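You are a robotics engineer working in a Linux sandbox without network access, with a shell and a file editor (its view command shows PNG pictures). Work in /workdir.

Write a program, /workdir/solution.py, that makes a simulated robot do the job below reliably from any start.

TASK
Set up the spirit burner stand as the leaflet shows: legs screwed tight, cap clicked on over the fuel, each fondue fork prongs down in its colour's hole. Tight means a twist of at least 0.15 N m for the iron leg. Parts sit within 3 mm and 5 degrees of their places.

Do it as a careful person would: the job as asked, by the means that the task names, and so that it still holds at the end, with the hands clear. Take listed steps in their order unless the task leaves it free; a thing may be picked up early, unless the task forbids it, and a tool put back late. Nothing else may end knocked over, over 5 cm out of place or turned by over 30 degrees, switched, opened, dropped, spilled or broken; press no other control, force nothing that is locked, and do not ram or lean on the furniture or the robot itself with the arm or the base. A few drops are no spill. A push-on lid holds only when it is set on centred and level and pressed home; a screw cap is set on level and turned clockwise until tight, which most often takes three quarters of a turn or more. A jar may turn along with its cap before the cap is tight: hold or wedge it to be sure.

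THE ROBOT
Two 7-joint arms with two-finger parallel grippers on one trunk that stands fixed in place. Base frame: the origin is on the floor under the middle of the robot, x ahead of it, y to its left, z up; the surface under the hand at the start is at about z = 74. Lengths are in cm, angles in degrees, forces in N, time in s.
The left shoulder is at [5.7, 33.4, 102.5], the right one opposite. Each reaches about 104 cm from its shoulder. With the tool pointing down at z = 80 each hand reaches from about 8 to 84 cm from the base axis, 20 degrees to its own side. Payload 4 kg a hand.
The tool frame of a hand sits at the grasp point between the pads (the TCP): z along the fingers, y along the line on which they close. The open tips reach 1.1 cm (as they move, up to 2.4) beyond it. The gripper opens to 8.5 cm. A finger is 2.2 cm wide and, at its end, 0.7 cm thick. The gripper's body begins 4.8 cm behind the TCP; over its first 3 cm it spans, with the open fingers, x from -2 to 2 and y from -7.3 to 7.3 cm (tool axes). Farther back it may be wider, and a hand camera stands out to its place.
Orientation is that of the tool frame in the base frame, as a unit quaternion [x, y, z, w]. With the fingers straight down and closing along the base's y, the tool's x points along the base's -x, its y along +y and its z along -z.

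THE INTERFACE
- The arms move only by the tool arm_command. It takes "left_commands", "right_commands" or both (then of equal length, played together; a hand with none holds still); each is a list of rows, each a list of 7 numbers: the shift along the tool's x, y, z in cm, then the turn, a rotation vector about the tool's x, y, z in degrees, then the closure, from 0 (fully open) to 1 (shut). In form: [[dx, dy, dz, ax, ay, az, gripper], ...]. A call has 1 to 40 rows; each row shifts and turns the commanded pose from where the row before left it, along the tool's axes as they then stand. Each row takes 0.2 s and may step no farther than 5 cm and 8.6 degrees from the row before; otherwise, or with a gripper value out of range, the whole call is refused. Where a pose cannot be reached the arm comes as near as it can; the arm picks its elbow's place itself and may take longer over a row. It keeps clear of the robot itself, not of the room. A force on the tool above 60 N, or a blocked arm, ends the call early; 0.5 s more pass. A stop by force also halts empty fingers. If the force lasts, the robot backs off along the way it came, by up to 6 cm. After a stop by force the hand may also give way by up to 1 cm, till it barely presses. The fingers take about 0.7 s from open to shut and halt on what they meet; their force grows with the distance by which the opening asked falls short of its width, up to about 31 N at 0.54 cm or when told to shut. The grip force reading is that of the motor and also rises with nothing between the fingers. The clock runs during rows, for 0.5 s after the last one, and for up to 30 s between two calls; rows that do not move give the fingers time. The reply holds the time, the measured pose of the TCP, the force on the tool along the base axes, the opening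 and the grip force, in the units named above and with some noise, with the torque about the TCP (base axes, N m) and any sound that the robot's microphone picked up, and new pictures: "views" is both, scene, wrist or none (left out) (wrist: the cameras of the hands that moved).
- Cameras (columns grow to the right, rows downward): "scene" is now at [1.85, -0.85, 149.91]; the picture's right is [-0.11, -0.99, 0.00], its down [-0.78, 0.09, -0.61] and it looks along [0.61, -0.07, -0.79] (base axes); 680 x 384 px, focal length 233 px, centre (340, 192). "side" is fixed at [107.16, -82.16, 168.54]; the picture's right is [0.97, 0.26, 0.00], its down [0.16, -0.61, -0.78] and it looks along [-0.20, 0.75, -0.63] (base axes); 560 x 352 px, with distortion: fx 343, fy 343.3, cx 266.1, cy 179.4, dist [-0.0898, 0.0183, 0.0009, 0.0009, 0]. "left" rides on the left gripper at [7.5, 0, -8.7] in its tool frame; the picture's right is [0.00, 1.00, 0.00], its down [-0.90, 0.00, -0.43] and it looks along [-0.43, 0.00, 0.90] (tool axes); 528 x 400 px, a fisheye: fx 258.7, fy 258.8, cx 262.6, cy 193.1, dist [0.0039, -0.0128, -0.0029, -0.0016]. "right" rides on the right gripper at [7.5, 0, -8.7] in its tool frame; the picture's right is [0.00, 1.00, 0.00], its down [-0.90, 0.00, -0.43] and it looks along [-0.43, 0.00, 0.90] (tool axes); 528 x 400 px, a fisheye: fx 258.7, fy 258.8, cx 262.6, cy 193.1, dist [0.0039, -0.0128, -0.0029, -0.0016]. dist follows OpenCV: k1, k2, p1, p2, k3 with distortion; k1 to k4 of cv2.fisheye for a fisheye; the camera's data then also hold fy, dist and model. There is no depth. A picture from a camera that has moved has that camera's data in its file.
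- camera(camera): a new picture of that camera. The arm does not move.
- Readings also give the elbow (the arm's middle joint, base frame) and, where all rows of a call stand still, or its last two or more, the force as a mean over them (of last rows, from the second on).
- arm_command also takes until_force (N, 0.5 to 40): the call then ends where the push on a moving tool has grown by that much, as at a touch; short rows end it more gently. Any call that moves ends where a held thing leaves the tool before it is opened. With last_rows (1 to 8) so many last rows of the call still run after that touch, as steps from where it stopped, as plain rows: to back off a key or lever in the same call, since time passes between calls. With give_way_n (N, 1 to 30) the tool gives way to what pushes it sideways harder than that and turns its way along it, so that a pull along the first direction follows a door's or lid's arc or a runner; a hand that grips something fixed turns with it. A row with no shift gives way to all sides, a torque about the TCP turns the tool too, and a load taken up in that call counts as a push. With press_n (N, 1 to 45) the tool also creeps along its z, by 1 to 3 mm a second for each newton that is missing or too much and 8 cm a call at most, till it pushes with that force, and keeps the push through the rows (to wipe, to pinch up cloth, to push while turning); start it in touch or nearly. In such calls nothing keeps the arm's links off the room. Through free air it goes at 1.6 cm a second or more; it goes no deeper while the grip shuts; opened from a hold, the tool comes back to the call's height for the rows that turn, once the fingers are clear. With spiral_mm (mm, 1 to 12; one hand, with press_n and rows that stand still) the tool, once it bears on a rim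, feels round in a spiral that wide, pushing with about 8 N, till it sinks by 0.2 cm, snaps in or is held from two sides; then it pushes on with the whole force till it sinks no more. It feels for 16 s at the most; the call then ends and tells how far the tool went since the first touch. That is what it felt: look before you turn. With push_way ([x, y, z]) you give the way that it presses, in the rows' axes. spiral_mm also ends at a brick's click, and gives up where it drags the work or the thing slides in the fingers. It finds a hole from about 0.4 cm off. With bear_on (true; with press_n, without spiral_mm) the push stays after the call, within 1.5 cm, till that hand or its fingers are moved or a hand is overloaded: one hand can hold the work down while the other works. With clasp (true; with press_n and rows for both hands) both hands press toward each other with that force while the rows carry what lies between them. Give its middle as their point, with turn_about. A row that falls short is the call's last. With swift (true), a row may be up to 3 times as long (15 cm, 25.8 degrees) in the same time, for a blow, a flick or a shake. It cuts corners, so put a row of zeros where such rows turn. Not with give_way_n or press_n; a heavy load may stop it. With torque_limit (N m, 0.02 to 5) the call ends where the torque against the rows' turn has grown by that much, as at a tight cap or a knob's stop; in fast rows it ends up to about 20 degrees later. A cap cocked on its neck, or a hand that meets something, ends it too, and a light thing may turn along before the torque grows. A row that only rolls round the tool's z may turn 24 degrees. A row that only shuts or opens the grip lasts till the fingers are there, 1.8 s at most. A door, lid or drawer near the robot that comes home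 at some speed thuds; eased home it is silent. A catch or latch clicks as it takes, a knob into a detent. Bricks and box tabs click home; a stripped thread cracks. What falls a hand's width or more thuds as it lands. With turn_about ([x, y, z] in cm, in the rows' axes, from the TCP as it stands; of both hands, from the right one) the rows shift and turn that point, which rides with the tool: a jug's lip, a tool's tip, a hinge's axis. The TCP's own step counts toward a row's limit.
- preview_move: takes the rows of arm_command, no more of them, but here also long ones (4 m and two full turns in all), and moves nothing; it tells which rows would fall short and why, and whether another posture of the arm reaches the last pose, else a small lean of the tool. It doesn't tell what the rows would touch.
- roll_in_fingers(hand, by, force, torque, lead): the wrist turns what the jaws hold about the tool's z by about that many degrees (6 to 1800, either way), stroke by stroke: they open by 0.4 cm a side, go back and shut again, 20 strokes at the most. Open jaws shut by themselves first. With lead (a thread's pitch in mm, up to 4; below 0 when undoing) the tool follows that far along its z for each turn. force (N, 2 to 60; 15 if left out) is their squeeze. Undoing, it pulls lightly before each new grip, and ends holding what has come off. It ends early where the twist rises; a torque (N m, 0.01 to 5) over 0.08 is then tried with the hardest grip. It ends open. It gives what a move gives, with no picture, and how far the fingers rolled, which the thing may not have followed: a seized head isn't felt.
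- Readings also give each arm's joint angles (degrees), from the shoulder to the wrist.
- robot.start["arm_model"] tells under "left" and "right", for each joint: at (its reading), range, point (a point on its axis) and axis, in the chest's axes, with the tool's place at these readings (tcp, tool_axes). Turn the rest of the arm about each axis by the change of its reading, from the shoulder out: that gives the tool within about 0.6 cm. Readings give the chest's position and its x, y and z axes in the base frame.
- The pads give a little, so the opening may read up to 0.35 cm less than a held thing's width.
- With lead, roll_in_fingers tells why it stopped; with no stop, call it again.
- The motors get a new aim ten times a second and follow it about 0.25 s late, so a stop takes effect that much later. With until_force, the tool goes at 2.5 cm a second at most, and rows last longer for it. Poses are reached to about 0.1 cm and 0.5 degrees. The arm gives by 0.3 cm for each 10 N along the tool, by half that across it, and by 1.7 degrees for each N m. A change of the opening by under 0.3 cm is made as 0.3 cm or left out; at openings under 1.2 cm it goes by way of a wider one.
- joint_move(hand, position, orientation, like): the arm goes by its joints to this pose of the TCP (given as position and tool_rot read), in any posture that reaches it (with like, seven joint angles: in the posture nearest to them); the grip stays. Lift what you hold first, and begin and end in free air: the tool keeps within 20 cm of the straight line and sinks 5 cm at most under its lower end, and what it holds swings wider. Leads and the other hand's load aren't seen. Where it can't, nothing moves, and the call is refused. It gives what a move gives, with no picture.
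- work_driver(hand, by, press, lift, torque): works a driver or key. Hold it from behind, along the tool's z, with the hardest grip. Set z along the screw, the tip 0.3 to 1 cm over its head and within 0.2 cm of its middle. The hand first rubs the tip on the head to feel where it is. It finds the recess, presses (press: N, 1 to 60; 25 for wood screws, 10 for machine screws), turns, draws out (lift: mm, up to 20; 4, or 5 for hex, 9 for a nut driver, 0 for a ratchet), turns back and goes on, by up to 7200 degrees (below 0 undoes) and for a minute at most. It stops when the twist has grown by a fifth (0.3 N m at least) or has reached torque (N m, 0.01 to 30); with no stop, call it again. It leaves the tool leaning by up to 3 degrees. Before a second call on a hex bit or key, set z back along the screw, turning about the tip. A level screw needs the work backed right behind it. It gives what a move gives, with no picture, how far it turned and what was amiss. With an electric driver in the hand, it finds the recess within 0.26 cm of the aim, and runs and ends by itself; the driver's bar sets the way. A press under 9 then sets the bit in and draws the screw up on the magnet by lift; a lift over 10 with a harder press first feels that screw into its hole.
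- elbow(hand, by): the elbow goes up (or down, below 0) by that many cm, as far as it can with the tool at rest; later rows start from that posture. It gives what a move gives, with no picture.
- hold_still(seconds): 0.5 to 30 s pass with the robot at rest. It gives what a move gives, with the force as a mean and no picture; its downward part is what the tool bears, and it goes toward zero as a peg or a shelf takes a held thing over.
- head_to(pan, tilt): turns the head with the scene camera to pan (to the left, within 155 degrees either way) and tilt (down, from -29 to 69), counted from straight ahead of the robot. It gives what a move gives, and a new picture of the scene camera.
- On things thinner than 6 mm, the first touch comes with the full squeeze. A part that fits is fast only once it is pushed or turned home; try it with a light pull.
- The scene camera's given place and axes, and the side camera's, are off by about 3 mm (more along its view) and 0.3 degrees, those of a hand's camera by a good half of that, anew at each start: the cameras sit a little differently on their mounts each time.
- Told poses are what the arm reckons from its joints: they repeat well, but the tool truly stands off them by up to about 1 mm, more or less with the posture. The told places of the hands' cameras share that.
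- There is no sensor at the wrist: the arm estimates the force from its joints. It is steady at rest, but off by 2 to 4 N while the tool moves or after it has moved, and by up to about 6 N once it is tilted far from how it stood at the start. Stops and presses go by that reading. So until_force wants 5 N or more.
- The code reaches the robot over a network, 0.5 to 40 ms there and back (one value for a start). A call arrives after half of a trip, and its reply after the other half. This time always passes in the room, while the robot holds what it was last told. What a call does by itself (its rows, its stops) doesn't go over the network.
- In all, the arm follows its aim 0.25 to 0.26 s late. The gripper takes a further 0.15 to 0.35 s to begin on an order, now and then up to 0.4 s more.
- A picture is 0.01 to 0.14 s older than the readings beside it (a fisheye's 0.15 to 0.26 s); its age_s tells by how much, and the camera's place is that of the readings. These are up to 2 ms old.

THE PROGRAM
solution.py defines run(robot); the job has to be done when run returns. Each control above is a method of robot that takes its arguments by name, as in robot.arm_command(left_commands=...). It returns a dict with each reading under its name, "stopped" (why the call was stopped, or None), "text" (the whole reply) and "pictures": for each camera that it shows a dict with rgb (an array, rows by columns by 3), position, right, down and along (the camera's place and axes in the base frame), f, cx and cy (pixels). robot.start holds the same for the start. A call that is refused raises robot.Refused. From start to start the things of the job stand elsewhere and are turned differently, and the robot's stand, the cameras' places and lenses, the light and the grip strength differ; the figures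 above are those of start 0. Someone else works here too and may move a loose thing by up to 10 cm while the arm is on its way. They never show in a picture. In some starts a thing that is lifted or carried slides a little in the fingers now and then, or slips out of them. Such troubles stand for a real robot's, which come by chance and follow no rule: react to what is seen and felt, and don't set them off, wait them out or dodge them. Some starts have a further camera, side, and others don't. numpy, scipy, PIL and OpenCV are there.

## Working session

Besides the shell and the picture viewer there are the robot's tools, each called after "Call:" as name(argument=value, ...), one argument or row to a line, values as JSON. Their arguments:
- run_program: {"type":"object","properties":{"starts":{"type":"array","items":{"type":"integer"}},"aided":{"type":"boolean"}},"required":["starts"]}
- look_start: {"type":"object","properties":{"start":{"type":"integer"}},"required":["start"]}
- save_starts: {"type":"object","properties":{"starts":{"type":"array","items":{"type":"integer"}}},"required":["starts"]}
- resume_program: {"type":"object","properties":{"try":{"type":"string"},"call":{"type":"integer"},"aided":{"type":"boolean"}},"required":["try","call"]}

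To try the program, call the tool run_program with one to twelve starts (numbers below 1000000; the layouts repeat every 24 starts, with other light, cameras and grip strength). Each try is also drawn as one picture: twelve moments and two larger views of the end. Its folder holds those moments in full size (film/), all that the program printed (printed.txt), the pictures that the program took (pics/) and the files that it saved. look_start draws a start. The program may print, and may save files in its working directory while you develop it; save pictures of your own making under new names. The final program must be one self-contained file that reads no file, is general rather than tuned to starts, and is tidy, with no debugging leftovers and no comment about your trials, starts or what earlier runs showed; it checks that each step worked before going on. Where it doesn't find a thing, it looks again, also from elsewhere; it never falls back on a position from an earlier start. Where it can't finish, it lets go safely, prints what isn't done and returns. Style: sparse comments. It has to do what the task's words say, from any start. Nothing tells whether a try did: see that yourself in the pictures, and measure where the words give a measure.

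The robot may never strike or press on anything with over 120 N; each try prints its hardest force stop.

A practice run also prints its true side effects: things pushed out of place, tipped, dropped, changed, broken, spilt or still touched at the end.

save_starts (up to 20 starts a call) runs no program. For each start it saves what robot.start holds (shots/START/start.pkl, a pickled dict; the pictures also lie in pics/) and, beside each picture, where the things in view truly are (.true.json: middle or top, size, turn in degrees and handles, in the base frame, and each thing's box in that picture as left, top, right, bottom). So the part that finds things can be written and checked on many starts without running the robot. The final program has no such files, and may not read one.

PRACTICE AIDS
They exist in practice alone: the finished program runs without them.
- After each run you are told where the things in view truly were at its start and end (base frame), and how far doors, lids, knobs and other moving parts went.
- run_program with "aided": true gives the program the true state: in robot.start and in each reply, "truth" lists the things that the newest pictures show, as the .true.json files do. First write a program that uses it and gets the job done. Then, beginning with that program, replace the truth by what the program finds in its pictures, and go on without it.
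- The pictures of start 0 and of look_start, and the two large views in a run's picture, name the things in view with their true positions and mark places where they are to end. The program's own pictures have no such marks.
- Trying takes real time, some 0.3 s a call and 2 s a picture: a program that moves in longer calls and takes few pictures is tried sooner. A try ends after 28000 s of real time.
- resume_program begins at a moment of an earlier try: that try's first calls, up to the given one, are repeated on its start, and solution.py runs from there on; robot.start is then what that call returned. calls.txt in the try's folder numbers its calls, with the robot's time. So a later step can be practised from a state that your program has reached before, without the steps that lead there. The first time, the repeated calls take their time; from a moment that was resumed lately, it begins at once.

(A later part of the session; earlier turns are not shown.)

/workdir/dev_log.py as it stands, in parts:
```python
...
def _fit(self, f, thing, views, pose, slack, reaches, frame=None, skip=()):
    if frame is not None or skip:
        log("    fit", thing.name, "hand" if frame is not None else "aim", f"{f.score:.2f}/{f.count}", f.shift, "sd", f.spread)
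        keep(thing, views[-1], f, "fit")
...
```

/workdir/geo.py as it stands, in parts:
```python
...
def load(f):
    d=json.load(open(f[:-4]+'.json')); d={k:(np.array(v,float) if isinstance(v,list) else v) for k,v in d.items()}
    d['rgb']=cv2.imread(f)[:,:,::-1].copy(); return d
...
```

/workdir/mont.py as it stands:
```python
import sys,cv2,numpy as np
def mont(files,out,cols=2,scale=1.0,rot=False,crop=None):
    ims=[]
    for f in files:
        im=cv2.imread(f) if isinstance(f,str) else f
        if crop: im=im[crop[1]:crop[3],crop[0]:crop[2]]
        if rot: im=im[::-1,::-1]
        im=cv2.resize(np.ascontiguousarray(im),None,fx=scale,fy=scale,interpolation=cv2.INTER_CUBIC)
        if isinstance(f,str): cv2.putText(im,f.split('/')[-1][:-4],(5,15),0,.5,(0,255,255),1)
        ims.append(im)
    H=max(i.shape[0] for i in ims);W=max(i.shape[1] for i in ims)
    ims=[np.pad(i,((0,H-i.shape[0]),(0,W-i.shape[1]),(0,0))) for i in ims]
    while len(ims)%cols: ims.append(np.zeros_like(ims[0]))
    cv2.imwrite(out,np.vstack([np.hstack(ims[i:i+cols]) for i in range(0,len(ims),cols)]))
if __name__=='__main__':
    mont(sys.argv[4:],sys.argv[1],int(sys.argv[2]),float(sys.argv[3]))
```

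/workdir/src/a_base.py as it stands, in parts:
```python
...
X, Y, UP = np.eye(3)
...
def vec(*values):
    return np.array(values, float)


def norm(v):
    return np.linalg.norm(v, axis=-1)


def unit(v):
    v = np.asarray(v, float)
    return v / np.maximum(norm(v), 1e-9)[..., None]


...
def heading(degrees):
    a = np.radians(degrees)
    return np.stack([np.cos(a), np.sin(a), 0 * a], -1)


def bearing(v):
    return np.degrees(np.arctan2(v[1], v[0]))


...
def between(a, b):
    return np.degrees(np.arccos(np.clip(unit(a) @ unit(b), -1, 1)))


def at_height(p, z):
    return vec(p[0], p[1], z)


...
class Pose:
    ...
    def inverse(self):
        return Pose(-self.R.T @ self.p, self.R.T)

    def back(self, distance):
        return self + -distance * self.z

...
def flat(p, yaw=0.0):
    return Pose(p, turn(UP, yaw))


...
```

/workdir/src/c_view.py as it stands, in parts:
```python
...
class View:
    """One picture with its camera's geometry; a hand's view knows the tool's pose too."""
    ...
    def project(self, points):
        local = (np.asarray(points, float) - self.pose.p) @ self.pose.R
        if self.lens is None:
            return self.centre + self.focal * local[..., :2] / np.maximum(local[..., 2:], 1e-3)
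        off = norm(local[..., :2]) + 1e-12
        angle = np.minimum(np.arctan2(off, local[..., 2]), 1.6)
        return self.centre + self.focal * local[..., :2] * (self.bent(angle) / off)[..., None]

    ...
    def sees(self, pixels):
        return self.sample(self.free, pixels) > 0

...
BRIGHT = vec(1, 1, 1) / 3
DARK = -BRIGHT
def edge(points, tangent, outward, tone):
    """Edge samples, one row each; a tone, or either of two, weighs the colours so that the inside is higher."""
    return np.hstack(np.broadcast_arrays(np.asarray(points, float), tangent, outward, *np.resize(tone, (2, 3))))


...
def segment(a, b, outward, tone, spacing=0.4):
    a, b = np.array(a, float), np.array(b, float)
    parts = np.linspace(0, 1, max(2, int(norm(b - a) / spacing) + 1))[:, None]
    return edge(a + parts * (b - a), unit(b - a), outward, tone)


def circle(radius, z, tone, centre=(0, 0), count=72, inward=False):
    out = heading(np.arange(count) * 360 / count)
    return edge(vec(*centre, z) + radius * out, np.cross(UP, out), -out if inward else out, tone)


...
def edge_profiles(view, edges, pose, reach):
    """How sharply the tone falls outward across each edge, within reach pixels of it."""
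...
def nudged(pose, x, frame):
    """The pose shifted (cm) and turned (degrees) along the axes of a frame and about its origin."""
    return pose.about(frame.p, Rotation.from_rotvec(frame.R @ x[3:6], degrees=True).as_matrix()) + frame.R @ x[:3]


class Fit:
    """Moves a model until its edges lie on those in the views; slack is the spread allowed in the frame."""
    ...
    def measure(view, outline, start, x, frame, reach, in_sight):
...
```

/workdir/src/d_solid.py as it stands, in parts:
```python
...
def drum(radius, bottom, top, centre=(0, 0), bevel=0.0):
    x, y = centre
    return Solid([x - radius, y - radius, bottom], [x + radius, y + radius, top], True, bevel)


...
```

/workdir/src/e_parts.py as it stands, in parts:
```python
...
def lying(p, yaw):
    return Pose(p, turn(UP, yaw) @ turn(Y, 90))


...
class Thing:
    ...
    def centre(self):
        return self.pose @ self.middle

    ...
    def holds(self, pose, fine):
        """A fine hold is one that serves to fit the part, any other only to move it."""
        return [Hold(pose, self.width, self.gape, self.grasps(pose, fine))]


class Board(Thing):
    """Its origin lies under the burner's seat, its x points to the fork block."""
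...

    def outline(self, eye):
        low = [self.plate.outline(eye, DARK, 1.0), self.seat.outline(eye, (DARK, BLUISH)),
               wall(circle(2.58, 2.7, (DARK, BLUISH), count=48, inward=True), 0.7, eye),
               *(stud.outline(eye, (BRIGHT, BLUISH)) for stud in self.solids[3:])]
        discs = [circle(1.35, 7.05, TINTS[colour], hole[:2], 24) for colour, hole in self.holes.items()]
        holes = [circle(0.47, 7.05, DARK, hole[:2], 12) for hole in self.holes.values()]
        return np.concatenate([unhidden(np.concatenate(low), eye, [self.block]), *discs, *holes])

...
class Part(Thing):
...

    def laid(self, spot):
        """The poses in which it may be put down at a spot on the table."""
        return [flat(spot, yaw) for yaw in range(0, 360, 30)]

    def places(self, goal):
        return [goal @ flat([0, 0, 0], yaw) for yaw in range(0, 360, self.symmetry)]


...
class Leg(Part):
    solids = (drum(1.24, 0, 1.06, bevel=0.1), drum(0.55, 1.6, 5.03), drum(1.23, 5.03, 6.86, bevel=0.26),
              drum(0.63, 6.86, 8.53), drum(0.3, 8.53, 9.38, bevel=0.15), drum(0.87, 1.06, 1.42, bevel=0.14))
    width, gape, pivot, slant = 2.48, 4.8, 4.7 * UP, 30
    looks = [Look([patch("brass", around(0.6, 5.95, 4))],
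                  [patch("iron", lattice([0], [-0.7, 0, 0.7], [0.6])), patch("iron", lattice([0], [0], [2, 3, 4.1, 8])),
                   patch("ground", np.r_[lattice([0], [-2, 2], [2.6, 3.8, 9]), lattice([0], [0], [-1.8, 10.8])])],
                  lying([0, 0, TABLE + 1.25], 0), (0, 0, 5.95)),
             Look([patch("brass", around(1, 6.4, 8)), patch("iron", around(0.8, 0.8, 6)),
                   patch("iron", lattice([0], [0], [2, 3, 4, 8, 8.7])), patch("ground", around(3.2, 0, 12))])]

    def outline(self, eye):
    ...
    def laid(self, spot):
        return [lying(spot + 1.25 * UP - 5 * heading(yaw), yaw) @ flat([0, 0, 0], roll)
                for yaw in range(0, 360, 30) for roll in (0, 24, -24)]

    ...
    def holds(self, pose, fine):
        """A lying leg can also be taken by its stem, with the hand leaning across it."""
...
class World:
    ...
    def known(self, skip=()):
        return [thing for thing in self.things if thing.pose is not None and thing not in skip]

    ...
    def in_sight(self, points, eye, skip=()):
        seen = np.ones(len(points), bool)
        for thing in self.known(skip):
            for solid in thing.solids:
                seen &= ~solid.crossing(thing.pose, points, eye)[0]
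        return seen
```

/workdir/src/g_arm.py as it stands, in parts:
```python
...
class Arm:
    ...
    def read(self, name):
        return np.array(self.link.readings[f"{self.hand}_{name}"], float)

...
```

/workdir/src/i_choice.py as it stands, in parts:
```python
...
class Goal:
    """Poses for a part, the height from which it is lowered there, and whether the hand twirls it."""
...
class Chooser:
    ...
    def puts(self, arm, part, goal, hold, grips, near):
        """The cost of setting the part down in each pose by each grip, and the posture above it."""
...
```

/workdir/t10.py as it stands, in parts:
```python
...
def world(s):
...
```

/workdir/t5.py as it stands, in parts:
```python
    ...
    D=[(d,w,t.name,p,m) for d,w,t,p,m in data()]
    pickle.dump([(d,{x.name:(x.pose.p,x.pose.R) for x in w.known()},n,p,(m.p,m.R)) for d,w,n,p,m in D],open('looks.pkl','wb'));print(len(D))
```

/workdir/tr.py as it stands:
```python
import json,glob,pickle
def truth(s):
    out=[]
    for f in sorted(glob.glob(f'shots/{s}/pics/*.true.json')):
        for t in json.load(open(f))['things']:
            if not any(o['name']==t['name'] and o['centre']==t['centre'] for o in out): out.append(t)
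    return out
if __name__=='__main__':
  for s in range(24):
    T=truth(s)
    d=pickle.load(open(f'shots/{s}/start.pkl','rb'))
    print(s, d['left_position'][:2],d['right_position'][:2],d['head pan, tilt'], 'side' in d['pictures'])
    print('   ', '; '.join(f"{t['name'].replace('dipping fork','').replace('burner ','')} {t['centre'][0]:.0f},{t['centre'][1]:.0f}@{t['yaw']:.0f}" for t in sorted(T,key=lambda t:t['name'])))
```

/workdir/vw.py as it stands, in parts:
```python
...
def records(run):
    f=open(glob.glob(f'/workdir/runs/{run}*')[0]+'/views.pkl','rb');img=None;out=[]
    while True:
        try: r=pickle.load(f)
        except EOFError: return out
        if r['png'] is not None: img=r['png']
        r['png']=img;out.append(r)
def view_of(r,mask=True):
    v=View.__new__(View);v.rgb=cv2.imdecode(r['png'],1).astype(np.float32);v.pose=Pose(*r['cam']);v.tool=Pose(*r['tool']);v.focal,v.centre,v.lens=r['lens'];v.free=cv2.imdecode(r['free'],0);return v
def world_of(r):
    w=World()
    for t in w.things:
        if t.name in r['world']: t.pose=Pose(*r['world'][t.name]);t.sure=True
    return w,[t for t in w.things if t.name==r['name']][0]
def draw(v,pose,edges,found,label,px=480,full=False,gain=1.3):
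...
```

View /workdir/v/a.png

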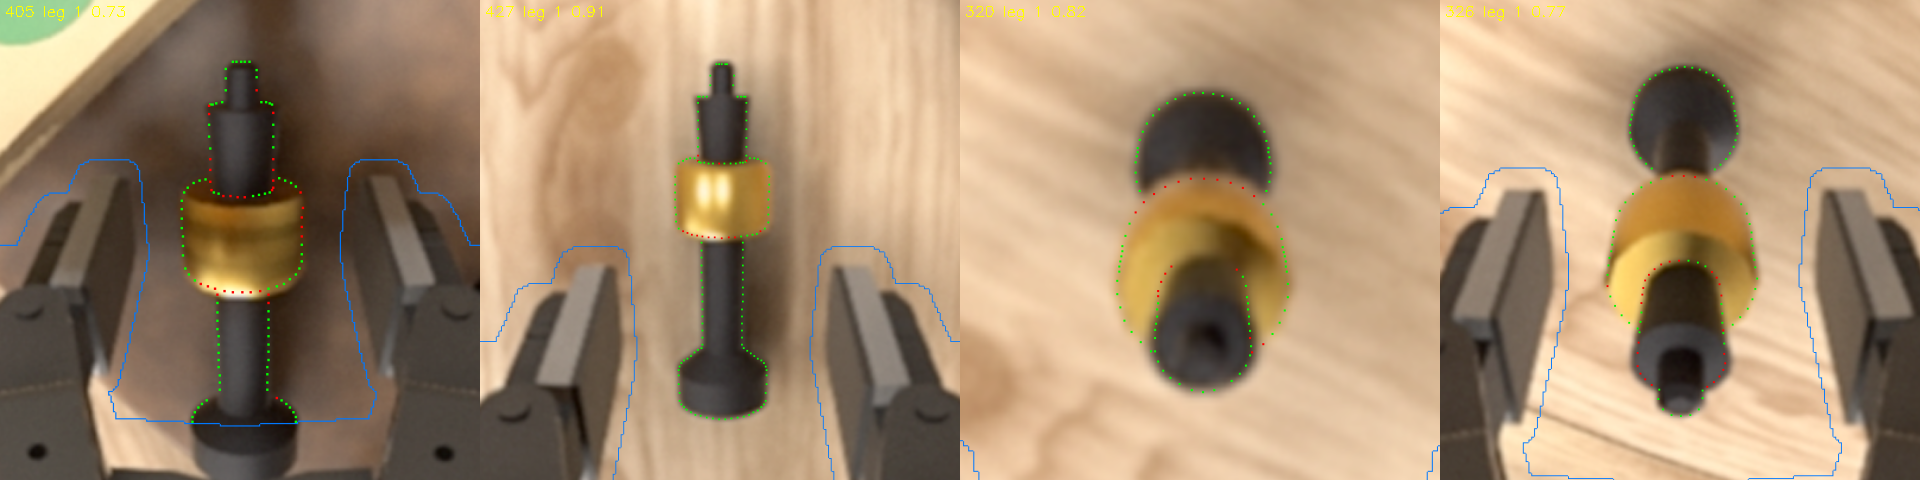

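```bash
cd /workdir && cat >> src/d_solid.py <<'EOF'


class Lathe:
    """A turned shape: rows of radius and height from the foot upward."""

    def __init__(self, *profile):
        self.profile = np.array([(0, profile[0][1]), *profile, (0, profile[-1][1])], float)

    def first_met(self, points, ways):
        """The height at which each ray first runs into the shape, or -1."""
        track = points[:, None] + np.linspace(0.12, 10, 100)[:, None] * ways[:, None]
        radii = np.interp(track[..., 2], self.profile[:, 1], self.profile[:, 0], 0, 0)
        inside = norm(track[..., :2]) < radii - 0.02
        return np.where(inside.any(1), track[np.arange(len(track)), inside.argmax(1), 2], -1)

    def outline(self, eye, tone, spacing=0.2):
        """Its visible outline, and the height of what lies behind each edge."""
        lines, slopes = [], unit(np.diff(self.profile, axis=0))
        for (r, z), (next_r, next_z), (dr, dz) in zip(self.profile, self.profile[1:], slopes):
            cosine = (r + dr / dz * (eye[2] - z)) / norm(eye[:2]) if dz > 0 else 1
            for side in heading(bearing(eye) + np.degrees(np.arccos(cosine)) * vec(1, -1)) if abs(cosine) < 1 else ():
                lines.append(segment(side * r + z * UP, side * next_r + next_z * UP, side * dz - dr * UP, tone, spacing)[1:-1])
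        for (r, z), below, above in zip(self.profile[1:], slopes, slopes[1:]):
            rim = circle(r, z, tone, count=int(2 * np.pi * r / spacing) + 8)
            a, b = (rim[:, 6:9] * dz - dr * UP for dr, dz in (below, above))
            to_a, to_b = (((eye - rim[:, :3]) * n).sum(1, keepdims=True) for n in (a, b))
            rim[:, 6:9] = unit(np.abs(to_b) * a + np.abs(to_a) * b)
            lines.append(rim[(to_a * to_b < 0)[:, 0] & (below[0] * above[1] > below[1] * above[0])])
        edges = np.concatenate(lines)
        ways = unit(eye - edges[:, :3])
        seen = self.first_met(edges[:, :3], ways) < 0
        return edges[seen], self.first_met(edges[seen, :3], -ways[seen])
EOF
cat > tune.py <<'EOF'
from lib import *
import vw
def looks():
    for d,P,n,pic,m in pickle.load(open('looks.pkl','rb')):
        w=World()
        for t in w.things:
            if t.name in P: t.pose=Pose(*P[t.name])
        yield d,w,n,View(pic,Pose(*m),8.5)
def tune(make,P,items,slack,reaches=(6,4,3,2,2,2),prior=.3,bias=.25,pivot=(0,0,0)):
    """items: [view,pose,in_sight]"""
    keys=list(P);p0=np.array([P[k] for k in keys],float);p=p0.copy();n=len(p);xs=np.zeros((len(items),7));sp=np.maximum(np.r_[slack,bias],1e-5)
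    for reach in reaches:
        rows=[]
        for i,(v,pose0,ins) in enumerate(items):
            fr=Pose(pose0@pivot);pose=nudged(pose0,xs[i],fr);eye=pose.inverse()@v.pose.p
            out=lambda e,p=p:make(dict(zip(keys,p)),e)
            E=out(eye);tag=lambda e:np.c_[E,np.arange(len(E))]
            J,miss,wt,ed=Fit.measure(v,tag,pose0,xs[i],fr,reach,ins)
            idx=ed[:,15].astype(int);pix,nor,*_=edge_profiles(v,E,pose,reach);G=np.zeros((len(idx),n))
            for k in range(n):
                for h in(1e-4,-1e-4):
                    E2=out(eye,p+h*np.eye(n)[k])
                    if len(E2)==len(E): G[:,k]=((v.project(pose@E2[:,:3])-pix)*nor).sum(1)[idx]/h;break
            G[np.abs(G)>300]=0
            rows.append((J,G,miss,wt))
        st=np.zeros_like(xs);dp=np.zeros(n)
        for sc in np.geomspace(max(reach/2,.6),.45,6):
            H=np.eye(n)/prior**2;b=-(p-p0)/prior**2;back=[]
            for i,(J,G,miss,wt) in enumerate(rows):
                w=wt/(1+((miss-J@st[i]-G@dp)/sc)**2)**2
                A=np.linalg.inv(J.T@(J*w[:,None])+np.diag(sp**-2.));B=J.T@(G*w[:,None]);c=J.T@(w*miss)-xs[i]/sp**2
                H+=G.T@(G*w[:,None])-B.T@A@B;b+=G.T@(w*miss)-B.T@A@c;back.append((A,B,c))
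            dp=np.linalg.solve(H,b);st=np.array([A@(c-B@dp) for A,B,c in back])
        res=np.concatenate([(np.abs(m-J@s-G@dp)<1)&(w>.15) for (J,G,m,w),s in zip(rows,st)])
        xs+=st;p=p+dp
    sd=np.sqrt(np.diag(np.linalg.inv(H)))
    print(len(items),'views score',res.mean().round(3),' '.join(f'{k}={a:.3f}({s:.3f})' for k,a,s in zip(keys,p,sd)));print('pose mean',xs.mean(0),'sd',xs.std(0))
    return dict(zip(keys,p)),[nudged(it[1],x,Pose(it[1]@pivot)) for it,x in zip(items,xs)]
def items_of(cls,far=38,cone=48,only=None):
    out=[]
    for d,w,n,v in looks():
        for t in w.known():
            if isinstance(t,cls) and norm(t.centre-v.pose.p)<far and between(t.centre-v.pose.p,v.pose.z)<cone and v.sees(v.project(t.centre[None]))[0] and (only is None or only(t)):
                out.append([v,t.pose,lambda p,e,w=w,t=t:w.in_sight(p,e,[t])])
    return out
def run_items(runs,name,kind='locate',least=.45):
    out=[]
    for run in runs:
        for r in vw.records(run):
            if name in r['name'] and r['kind']==kind and r['score']>least:
                w,t=vw.world_of(r);out.append([vw.view_of(r),Pose(*r['pose']),lambda p,e,w=w,t=t:w.in_sight(p,e,[t])])
    return out
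def overlay(make,P,items,poses,k=12,cols=4,px=480):
    ims=[]
    for (v,_,ins),pose in list(zip(items,poses))[::max(1,len(items)//k)][:k]:
        f=Fit([v],lambda e:make(P,e),pose,[.01]*6,(2,),Pose(pose.p),ins)
        if f.count>11: ims.append(vw.draw(v,f.pose,f.edges,f.found,f'{f.score:.2f}',px))
    mont(ims,'v/a.png',cols)
EOF
cat > t1.py <<'EOF'
from tune import *
def make(P,eye):
    L=Lathe((P['fr'],0),(P['fr'],P['fz']),(P['sr'],P['cz']),(P['sr'],P['a']),(P['cr'],P['b']),(P['cr'],P['c']),(P['sr'],P['d']),(P['hr'],P['hz']),(P['pr'],P['hz']),(P['pr'],P['pz']),(P['tr'],9.4))
    e,behind=L.outline(eye,DARK)
    brass=(e[:,2]>P['a']+.02)&(e[:,2]<P['d']-.02);on_iron=(behind>=0)&((behind<P['a'])|(behind>P['d']))
    e[brass,9:]=np.tile(vec(.2,0,-1),2);e[brass&on_iron,9:]=np.tile(BRIGHT,2)
    return e[brass|~on_iron]
P=dict(fr=1.24,fz=.95,cz=1.6,sr=.55,a=5.0,b=5.25,cr=1.27,c=6.6,d=6.9,hr=.7,hz=8.53,pr=.3,pz=9.25,tr=.2)
A=run_items(['017'],'leg');B=items_of(Leg,26)
print(len(A),len(B))
it=A+B[::3]
P,poses=tune(make,P,it,[.3,.3,.02,.2,.2,3],pivot=(0,0,4.7))
overlay(make,P,A,poses[:len(A)],8)
EOF
time python t1.py
```

```text
26 27
35 views score 0.772 fr=1.229(0.006) fz=0.969(0.022) cz=1.554(0.034) sr=0.553(0.005) a=5.014(0.063) b=5.022(0.015) cr=1.223(0.005) c=6.616(0.019) d=7.045(0.048) hr=0.703(0.005) hz=8.477(0.011) pr=0.317(0.011) pz=9.187(0.022) tr=0.098(0.031)
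pose mean [-0.003 -0.011 -0.     0.006  0.004  0.047 -0.019] sd [0.044 0.052 0.002 0.02  0.021 1.653 0.119]
real	0m14.313s
user	0m13.682s
sys	0m0.602s
```

View /workdir/v/a.png

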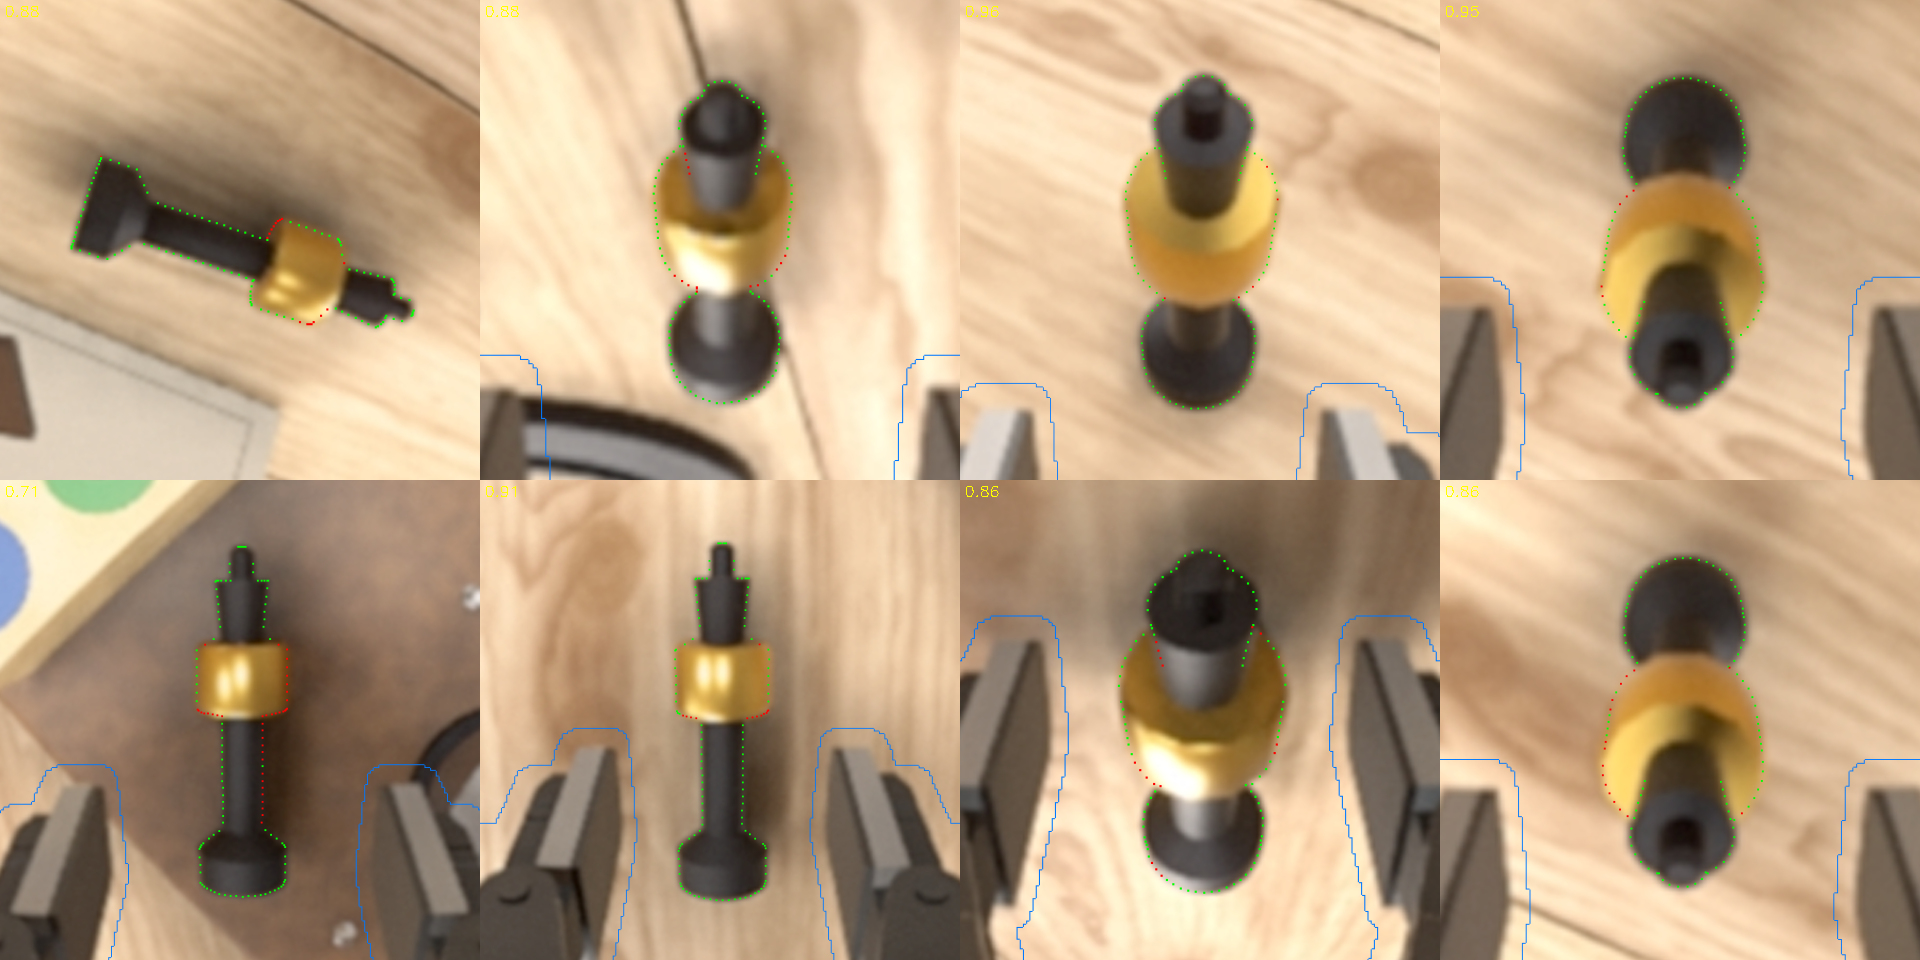

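```bash
cd /workdir && cat > t1.py <<'EOF'
from tune import *
def make(P,eye):
    L=Lathe((P['fr'],0),(P['fr'],P['fz']),(P['sr'],P['cz']),(P['sr'],P['a']),(P['ar'],P['a']),(P['cr'],P['b']),(P['cr'],P['c']),(P['dr'],P['d']),(P['sr'],P['d']),(P['hr'],P['hz']),(P['pr'],P['hz']),(P['pr'],P['pz']),(P['tr'],9.4))
    e,behind=L.outline(eye,DARK)
    brass=(e[:,2]>P['a']-.01)&(e[:,2]<P['d']+.01);on_iron=(behind>=0)&((behind<P['a'])|(behind>P['d']))
    e[brass,9:]=np.tile(vec(.2,0,-1),2);e[brass&on_iron,9:]=np.tile(BRIGHT,2)
    return e[brass|~on_iron]
P=dict(fr=1.24,fz=.95,cz=1.6,sr=.55,a=4.98,ar=1.0,b=5.3,cr=1.25,c=6.6,d=6.9,dr=.9,hr=.7,hz=8.5,pr=.3,pz=9.2,tr=.15)
A=run_items(['017'],'leg');B=items_of(Leg,26)
print(len(A),len(B))
it=A+B
P,poses=tune(make,P,it,[.3,.3,.02,.2,.2,3],pivot=(0,0,4.7),prior=.1)
overlay(make,P,A,poses[:len(A)],4)
EOF
time python t1.py
```

```text
26 27
53 views score 0.749 fr=1.233(0.005) fz=0.948(0.017) cz=1.565(0.022) sr=0.554(0.004) a=5.010(0.010) ar=1.069(0.035) b=5.172(0.025) cr=1.227(0.004) c=6.576(0.019) d=6.830(0.012) dr=0.979(0.031) hr=0.699(0.005) hz=8.470(0.009) pr=0.316(0.008) pz=9.173(0.018) tr=0.068(0.030)
pose mean [ 0.003 -0.012 -0.     0.004  0.005 -0.117 -0.019] sd [0.049 0.077 0.002 0.016 0.021 1.574 0.115]
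real	0m22.625s
user	0m22.362s
sys	0m0.450s
```

View /workdir/v/a.png

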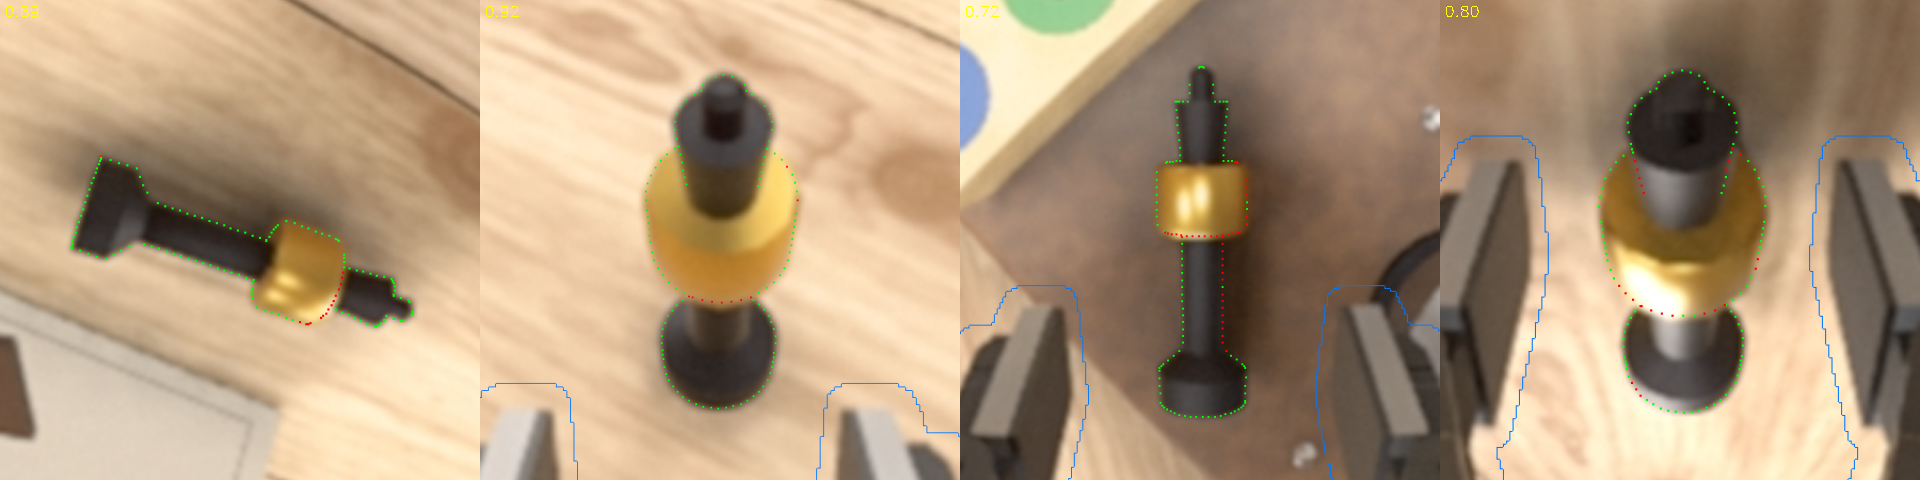

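```bash
cd /workdir && python - <<'EOF'
import re
s=open('src/e_parts.py').read()
a=s.index("    def outline(self, eye):\n        collar, found")
b=s.index("    def laid(self, spot):\n        return [lying(spot + 1.25")
s=s[:a]+'''    def outline(self, eye):
        edges, behind = self.shape.outline(eye, DARK)
        brass, on_brass = (np.abs(z - 5.92) < 0.95 for z in (edges[:, 2], behind))
        edges[brass, 9:] = np.tile([0.2, 0, -1], 2)
        return edges[(behind < 0) | on_brass & ~brass]

'''+s[b:]
s=s.replace('''    solids = (drum(1.24, 0, 1.06, bevel=0.1), drum(0.55, 1.6, 5.03), drum(1.23, 5.03, 6.86, bevel=0.26),
              drum(0.63, 6.86, 8.53), drum(0.3, 8.53, 9.38, bevel=0.15), drum(0.87, 1.06, 1.42, bevel=0.14))
''','''    solids = (drum(1.24, 0, 1.2), drum(0.56, 1.2, 5), drum(1.25, 5, 6.85), drum(0.7, 6.85, 8.5), drum(0.3, 8.5, 9.4))
    shape = Lathe((1.24, 0), (1.24, 0.95), (0.555, 1.57), (0.555, 4.98), (1.05, 4.98), (1.24, 5.2), (1.24, 6.6),
                  (1.0, 6.85), (0.555, 6.85), (0.7, 8.48), (0.31, 8.48), (0.31, 9.18), (0.1, 9.4))
''')
open('src/e_parts.py','w').write(s)
EOF
python vw.py 017 72 80 175 "204:cup" 190 "214" "243:cup" 228
```

```text
(no output)
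```

View /workdir/v/a.png

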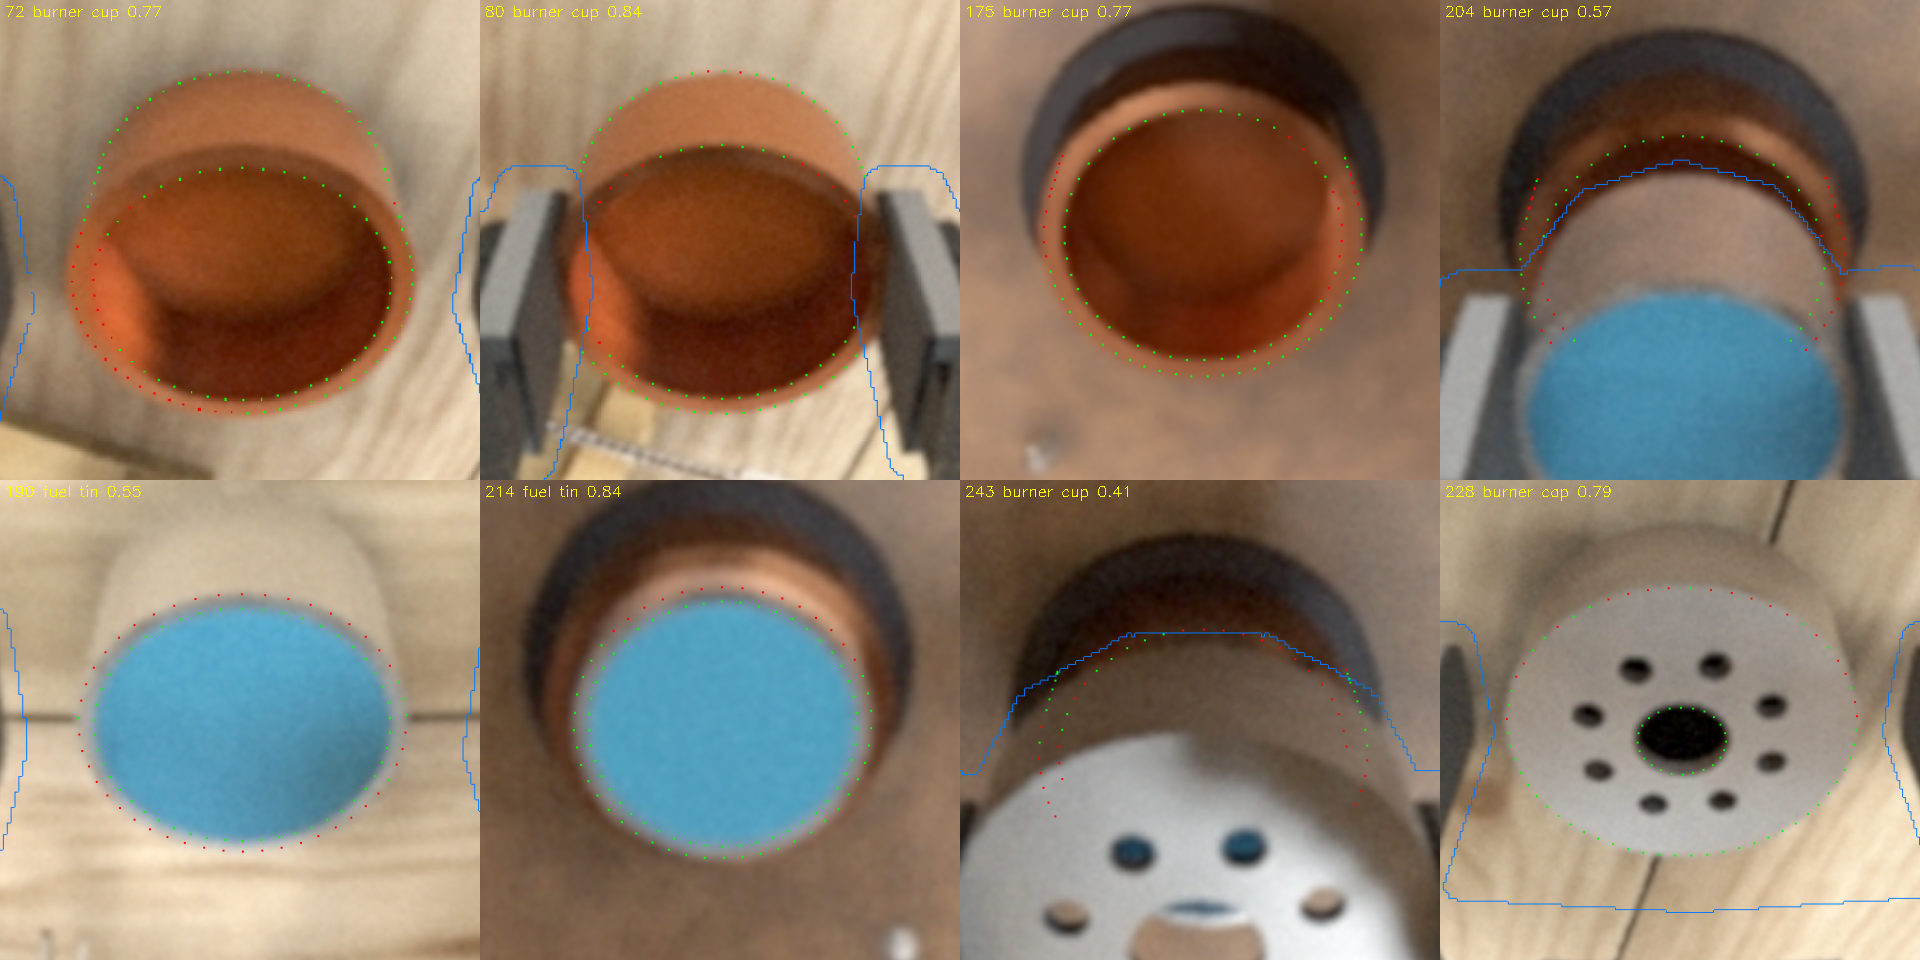

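```bash
cd /workdir && grep -h -i -E "spiral|felt|sank|sink|two sides|gave up" runs/0{09,10,11,12,13,14}*/printed.txt | cut -c1-420 | head -20; grep -n -B8 -A8 spiral runs/013*/solution.py | tail -50
```

```text
spiral     t53 p[43.76  5.58 78.85] F[-0.06, 1.15, 8.24] M[0.22, -0.11, 0.04] o4.88 g29.4 stopped in row 5 (right hand): it sank and bears again, or is held from two sides; the commanded pose is now the measured one ['the right tool went since the first touch: [-0.38, -0.1, -0.34]']
spiral     t80 p[44.14  5.44 80.83] F[-1.81, -0.81, 7.56] M[0.2, -0.06, 0.07] o4.07 g31.5 stopped in row 5 (right hand): it sank and bears again, or is held from two sides; the commanded pose is now the measured one ['the right tool went since the first touch: [-0.11, -0.21, -1.36]']
spiral     t84 p[49.4   9.04 83.9 ] F[1.76, 0.63, 4.75] M[0.02, 0.34, 0.05] o2.55 g32.2  it sank and bears again, or is held from two sides ['the left tool went since the first touch: [-0.4, 0.12, -0.4]']
```

```bash
cd /workdir && cat > t2.py <<'EOF'
from t10 import *
for s in range(24):
    w,A,C=world(s);B0=w.board.pose;out=[]
    leg=w.legs[0];up=flat([50,0,74]);(hold,)=leg.holds(up,True)
    for t in w.parts: t.pose=None
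    for d in (0,2,4,6,9):
        B=w.board.pose=B0+d*unit(at_height(vec(30,0,0)-B0.p,0))
        c=[min(C.puts(a,leg,Goal(leg.places(B@flat(p)),5,True),hold,hold.grips[:1],a.planner.parked)[0].min() for a in A) for p in Board.studs]
        out.append(f'{d}:{max(c):.1f}')
        if max(c)<3.5: break
    print(s,B0.p[:2].round(),round(B0.yaw),*out)
EOF
python t2.py; grep -i -h -A3 "side eff" runs/01[0-4]*/printed.txt | cut -c1-300 | head
```

```text
0 [66. 13.] -96 0:1.7
1 [62. -3.] -175 0:1.6
2 [63. -6.] 91 0:1.5
3 [53.  2.] 8 0:1.3
4 [60. -0.] 99 0:1.4
5 [71. -2.] -89 0:inf 2:inf 4:inf 6:inf 9:1.7
6 [70. -8.] 90 0:inf 2:inf 4:1.8
7 [78. -8.] -12 0:inf 2:inf 4:inf 6:inf 9:inf
8 [46.  5.] -2 0:1.3
9 [56. -2.] 19 0:1.4
10 [52.  7.] -115 0:1.3
11 [56.  8.] 162 0:1.3
12 [65. -0.] 173 0:inf 2:1.8
13 [62. -5.] 87 0:1.5
14 [52.  6.] -82 0:1.3
15 [44.  6.] -60 0:1.4
16 [54. -3.] 97 0:1.3
17 [ 64. -13.] 90 0:1.4
18 [56. -5.] 128 0:1.3
19 [59. -6.] 39 0:1.4
20 [51. -5.] -41 0:1.3
21 [59. -6.] 172 0:1.4
22 [60.  0.] 89 0:1.3
23 [62.  4.] -93 0:1.5
```

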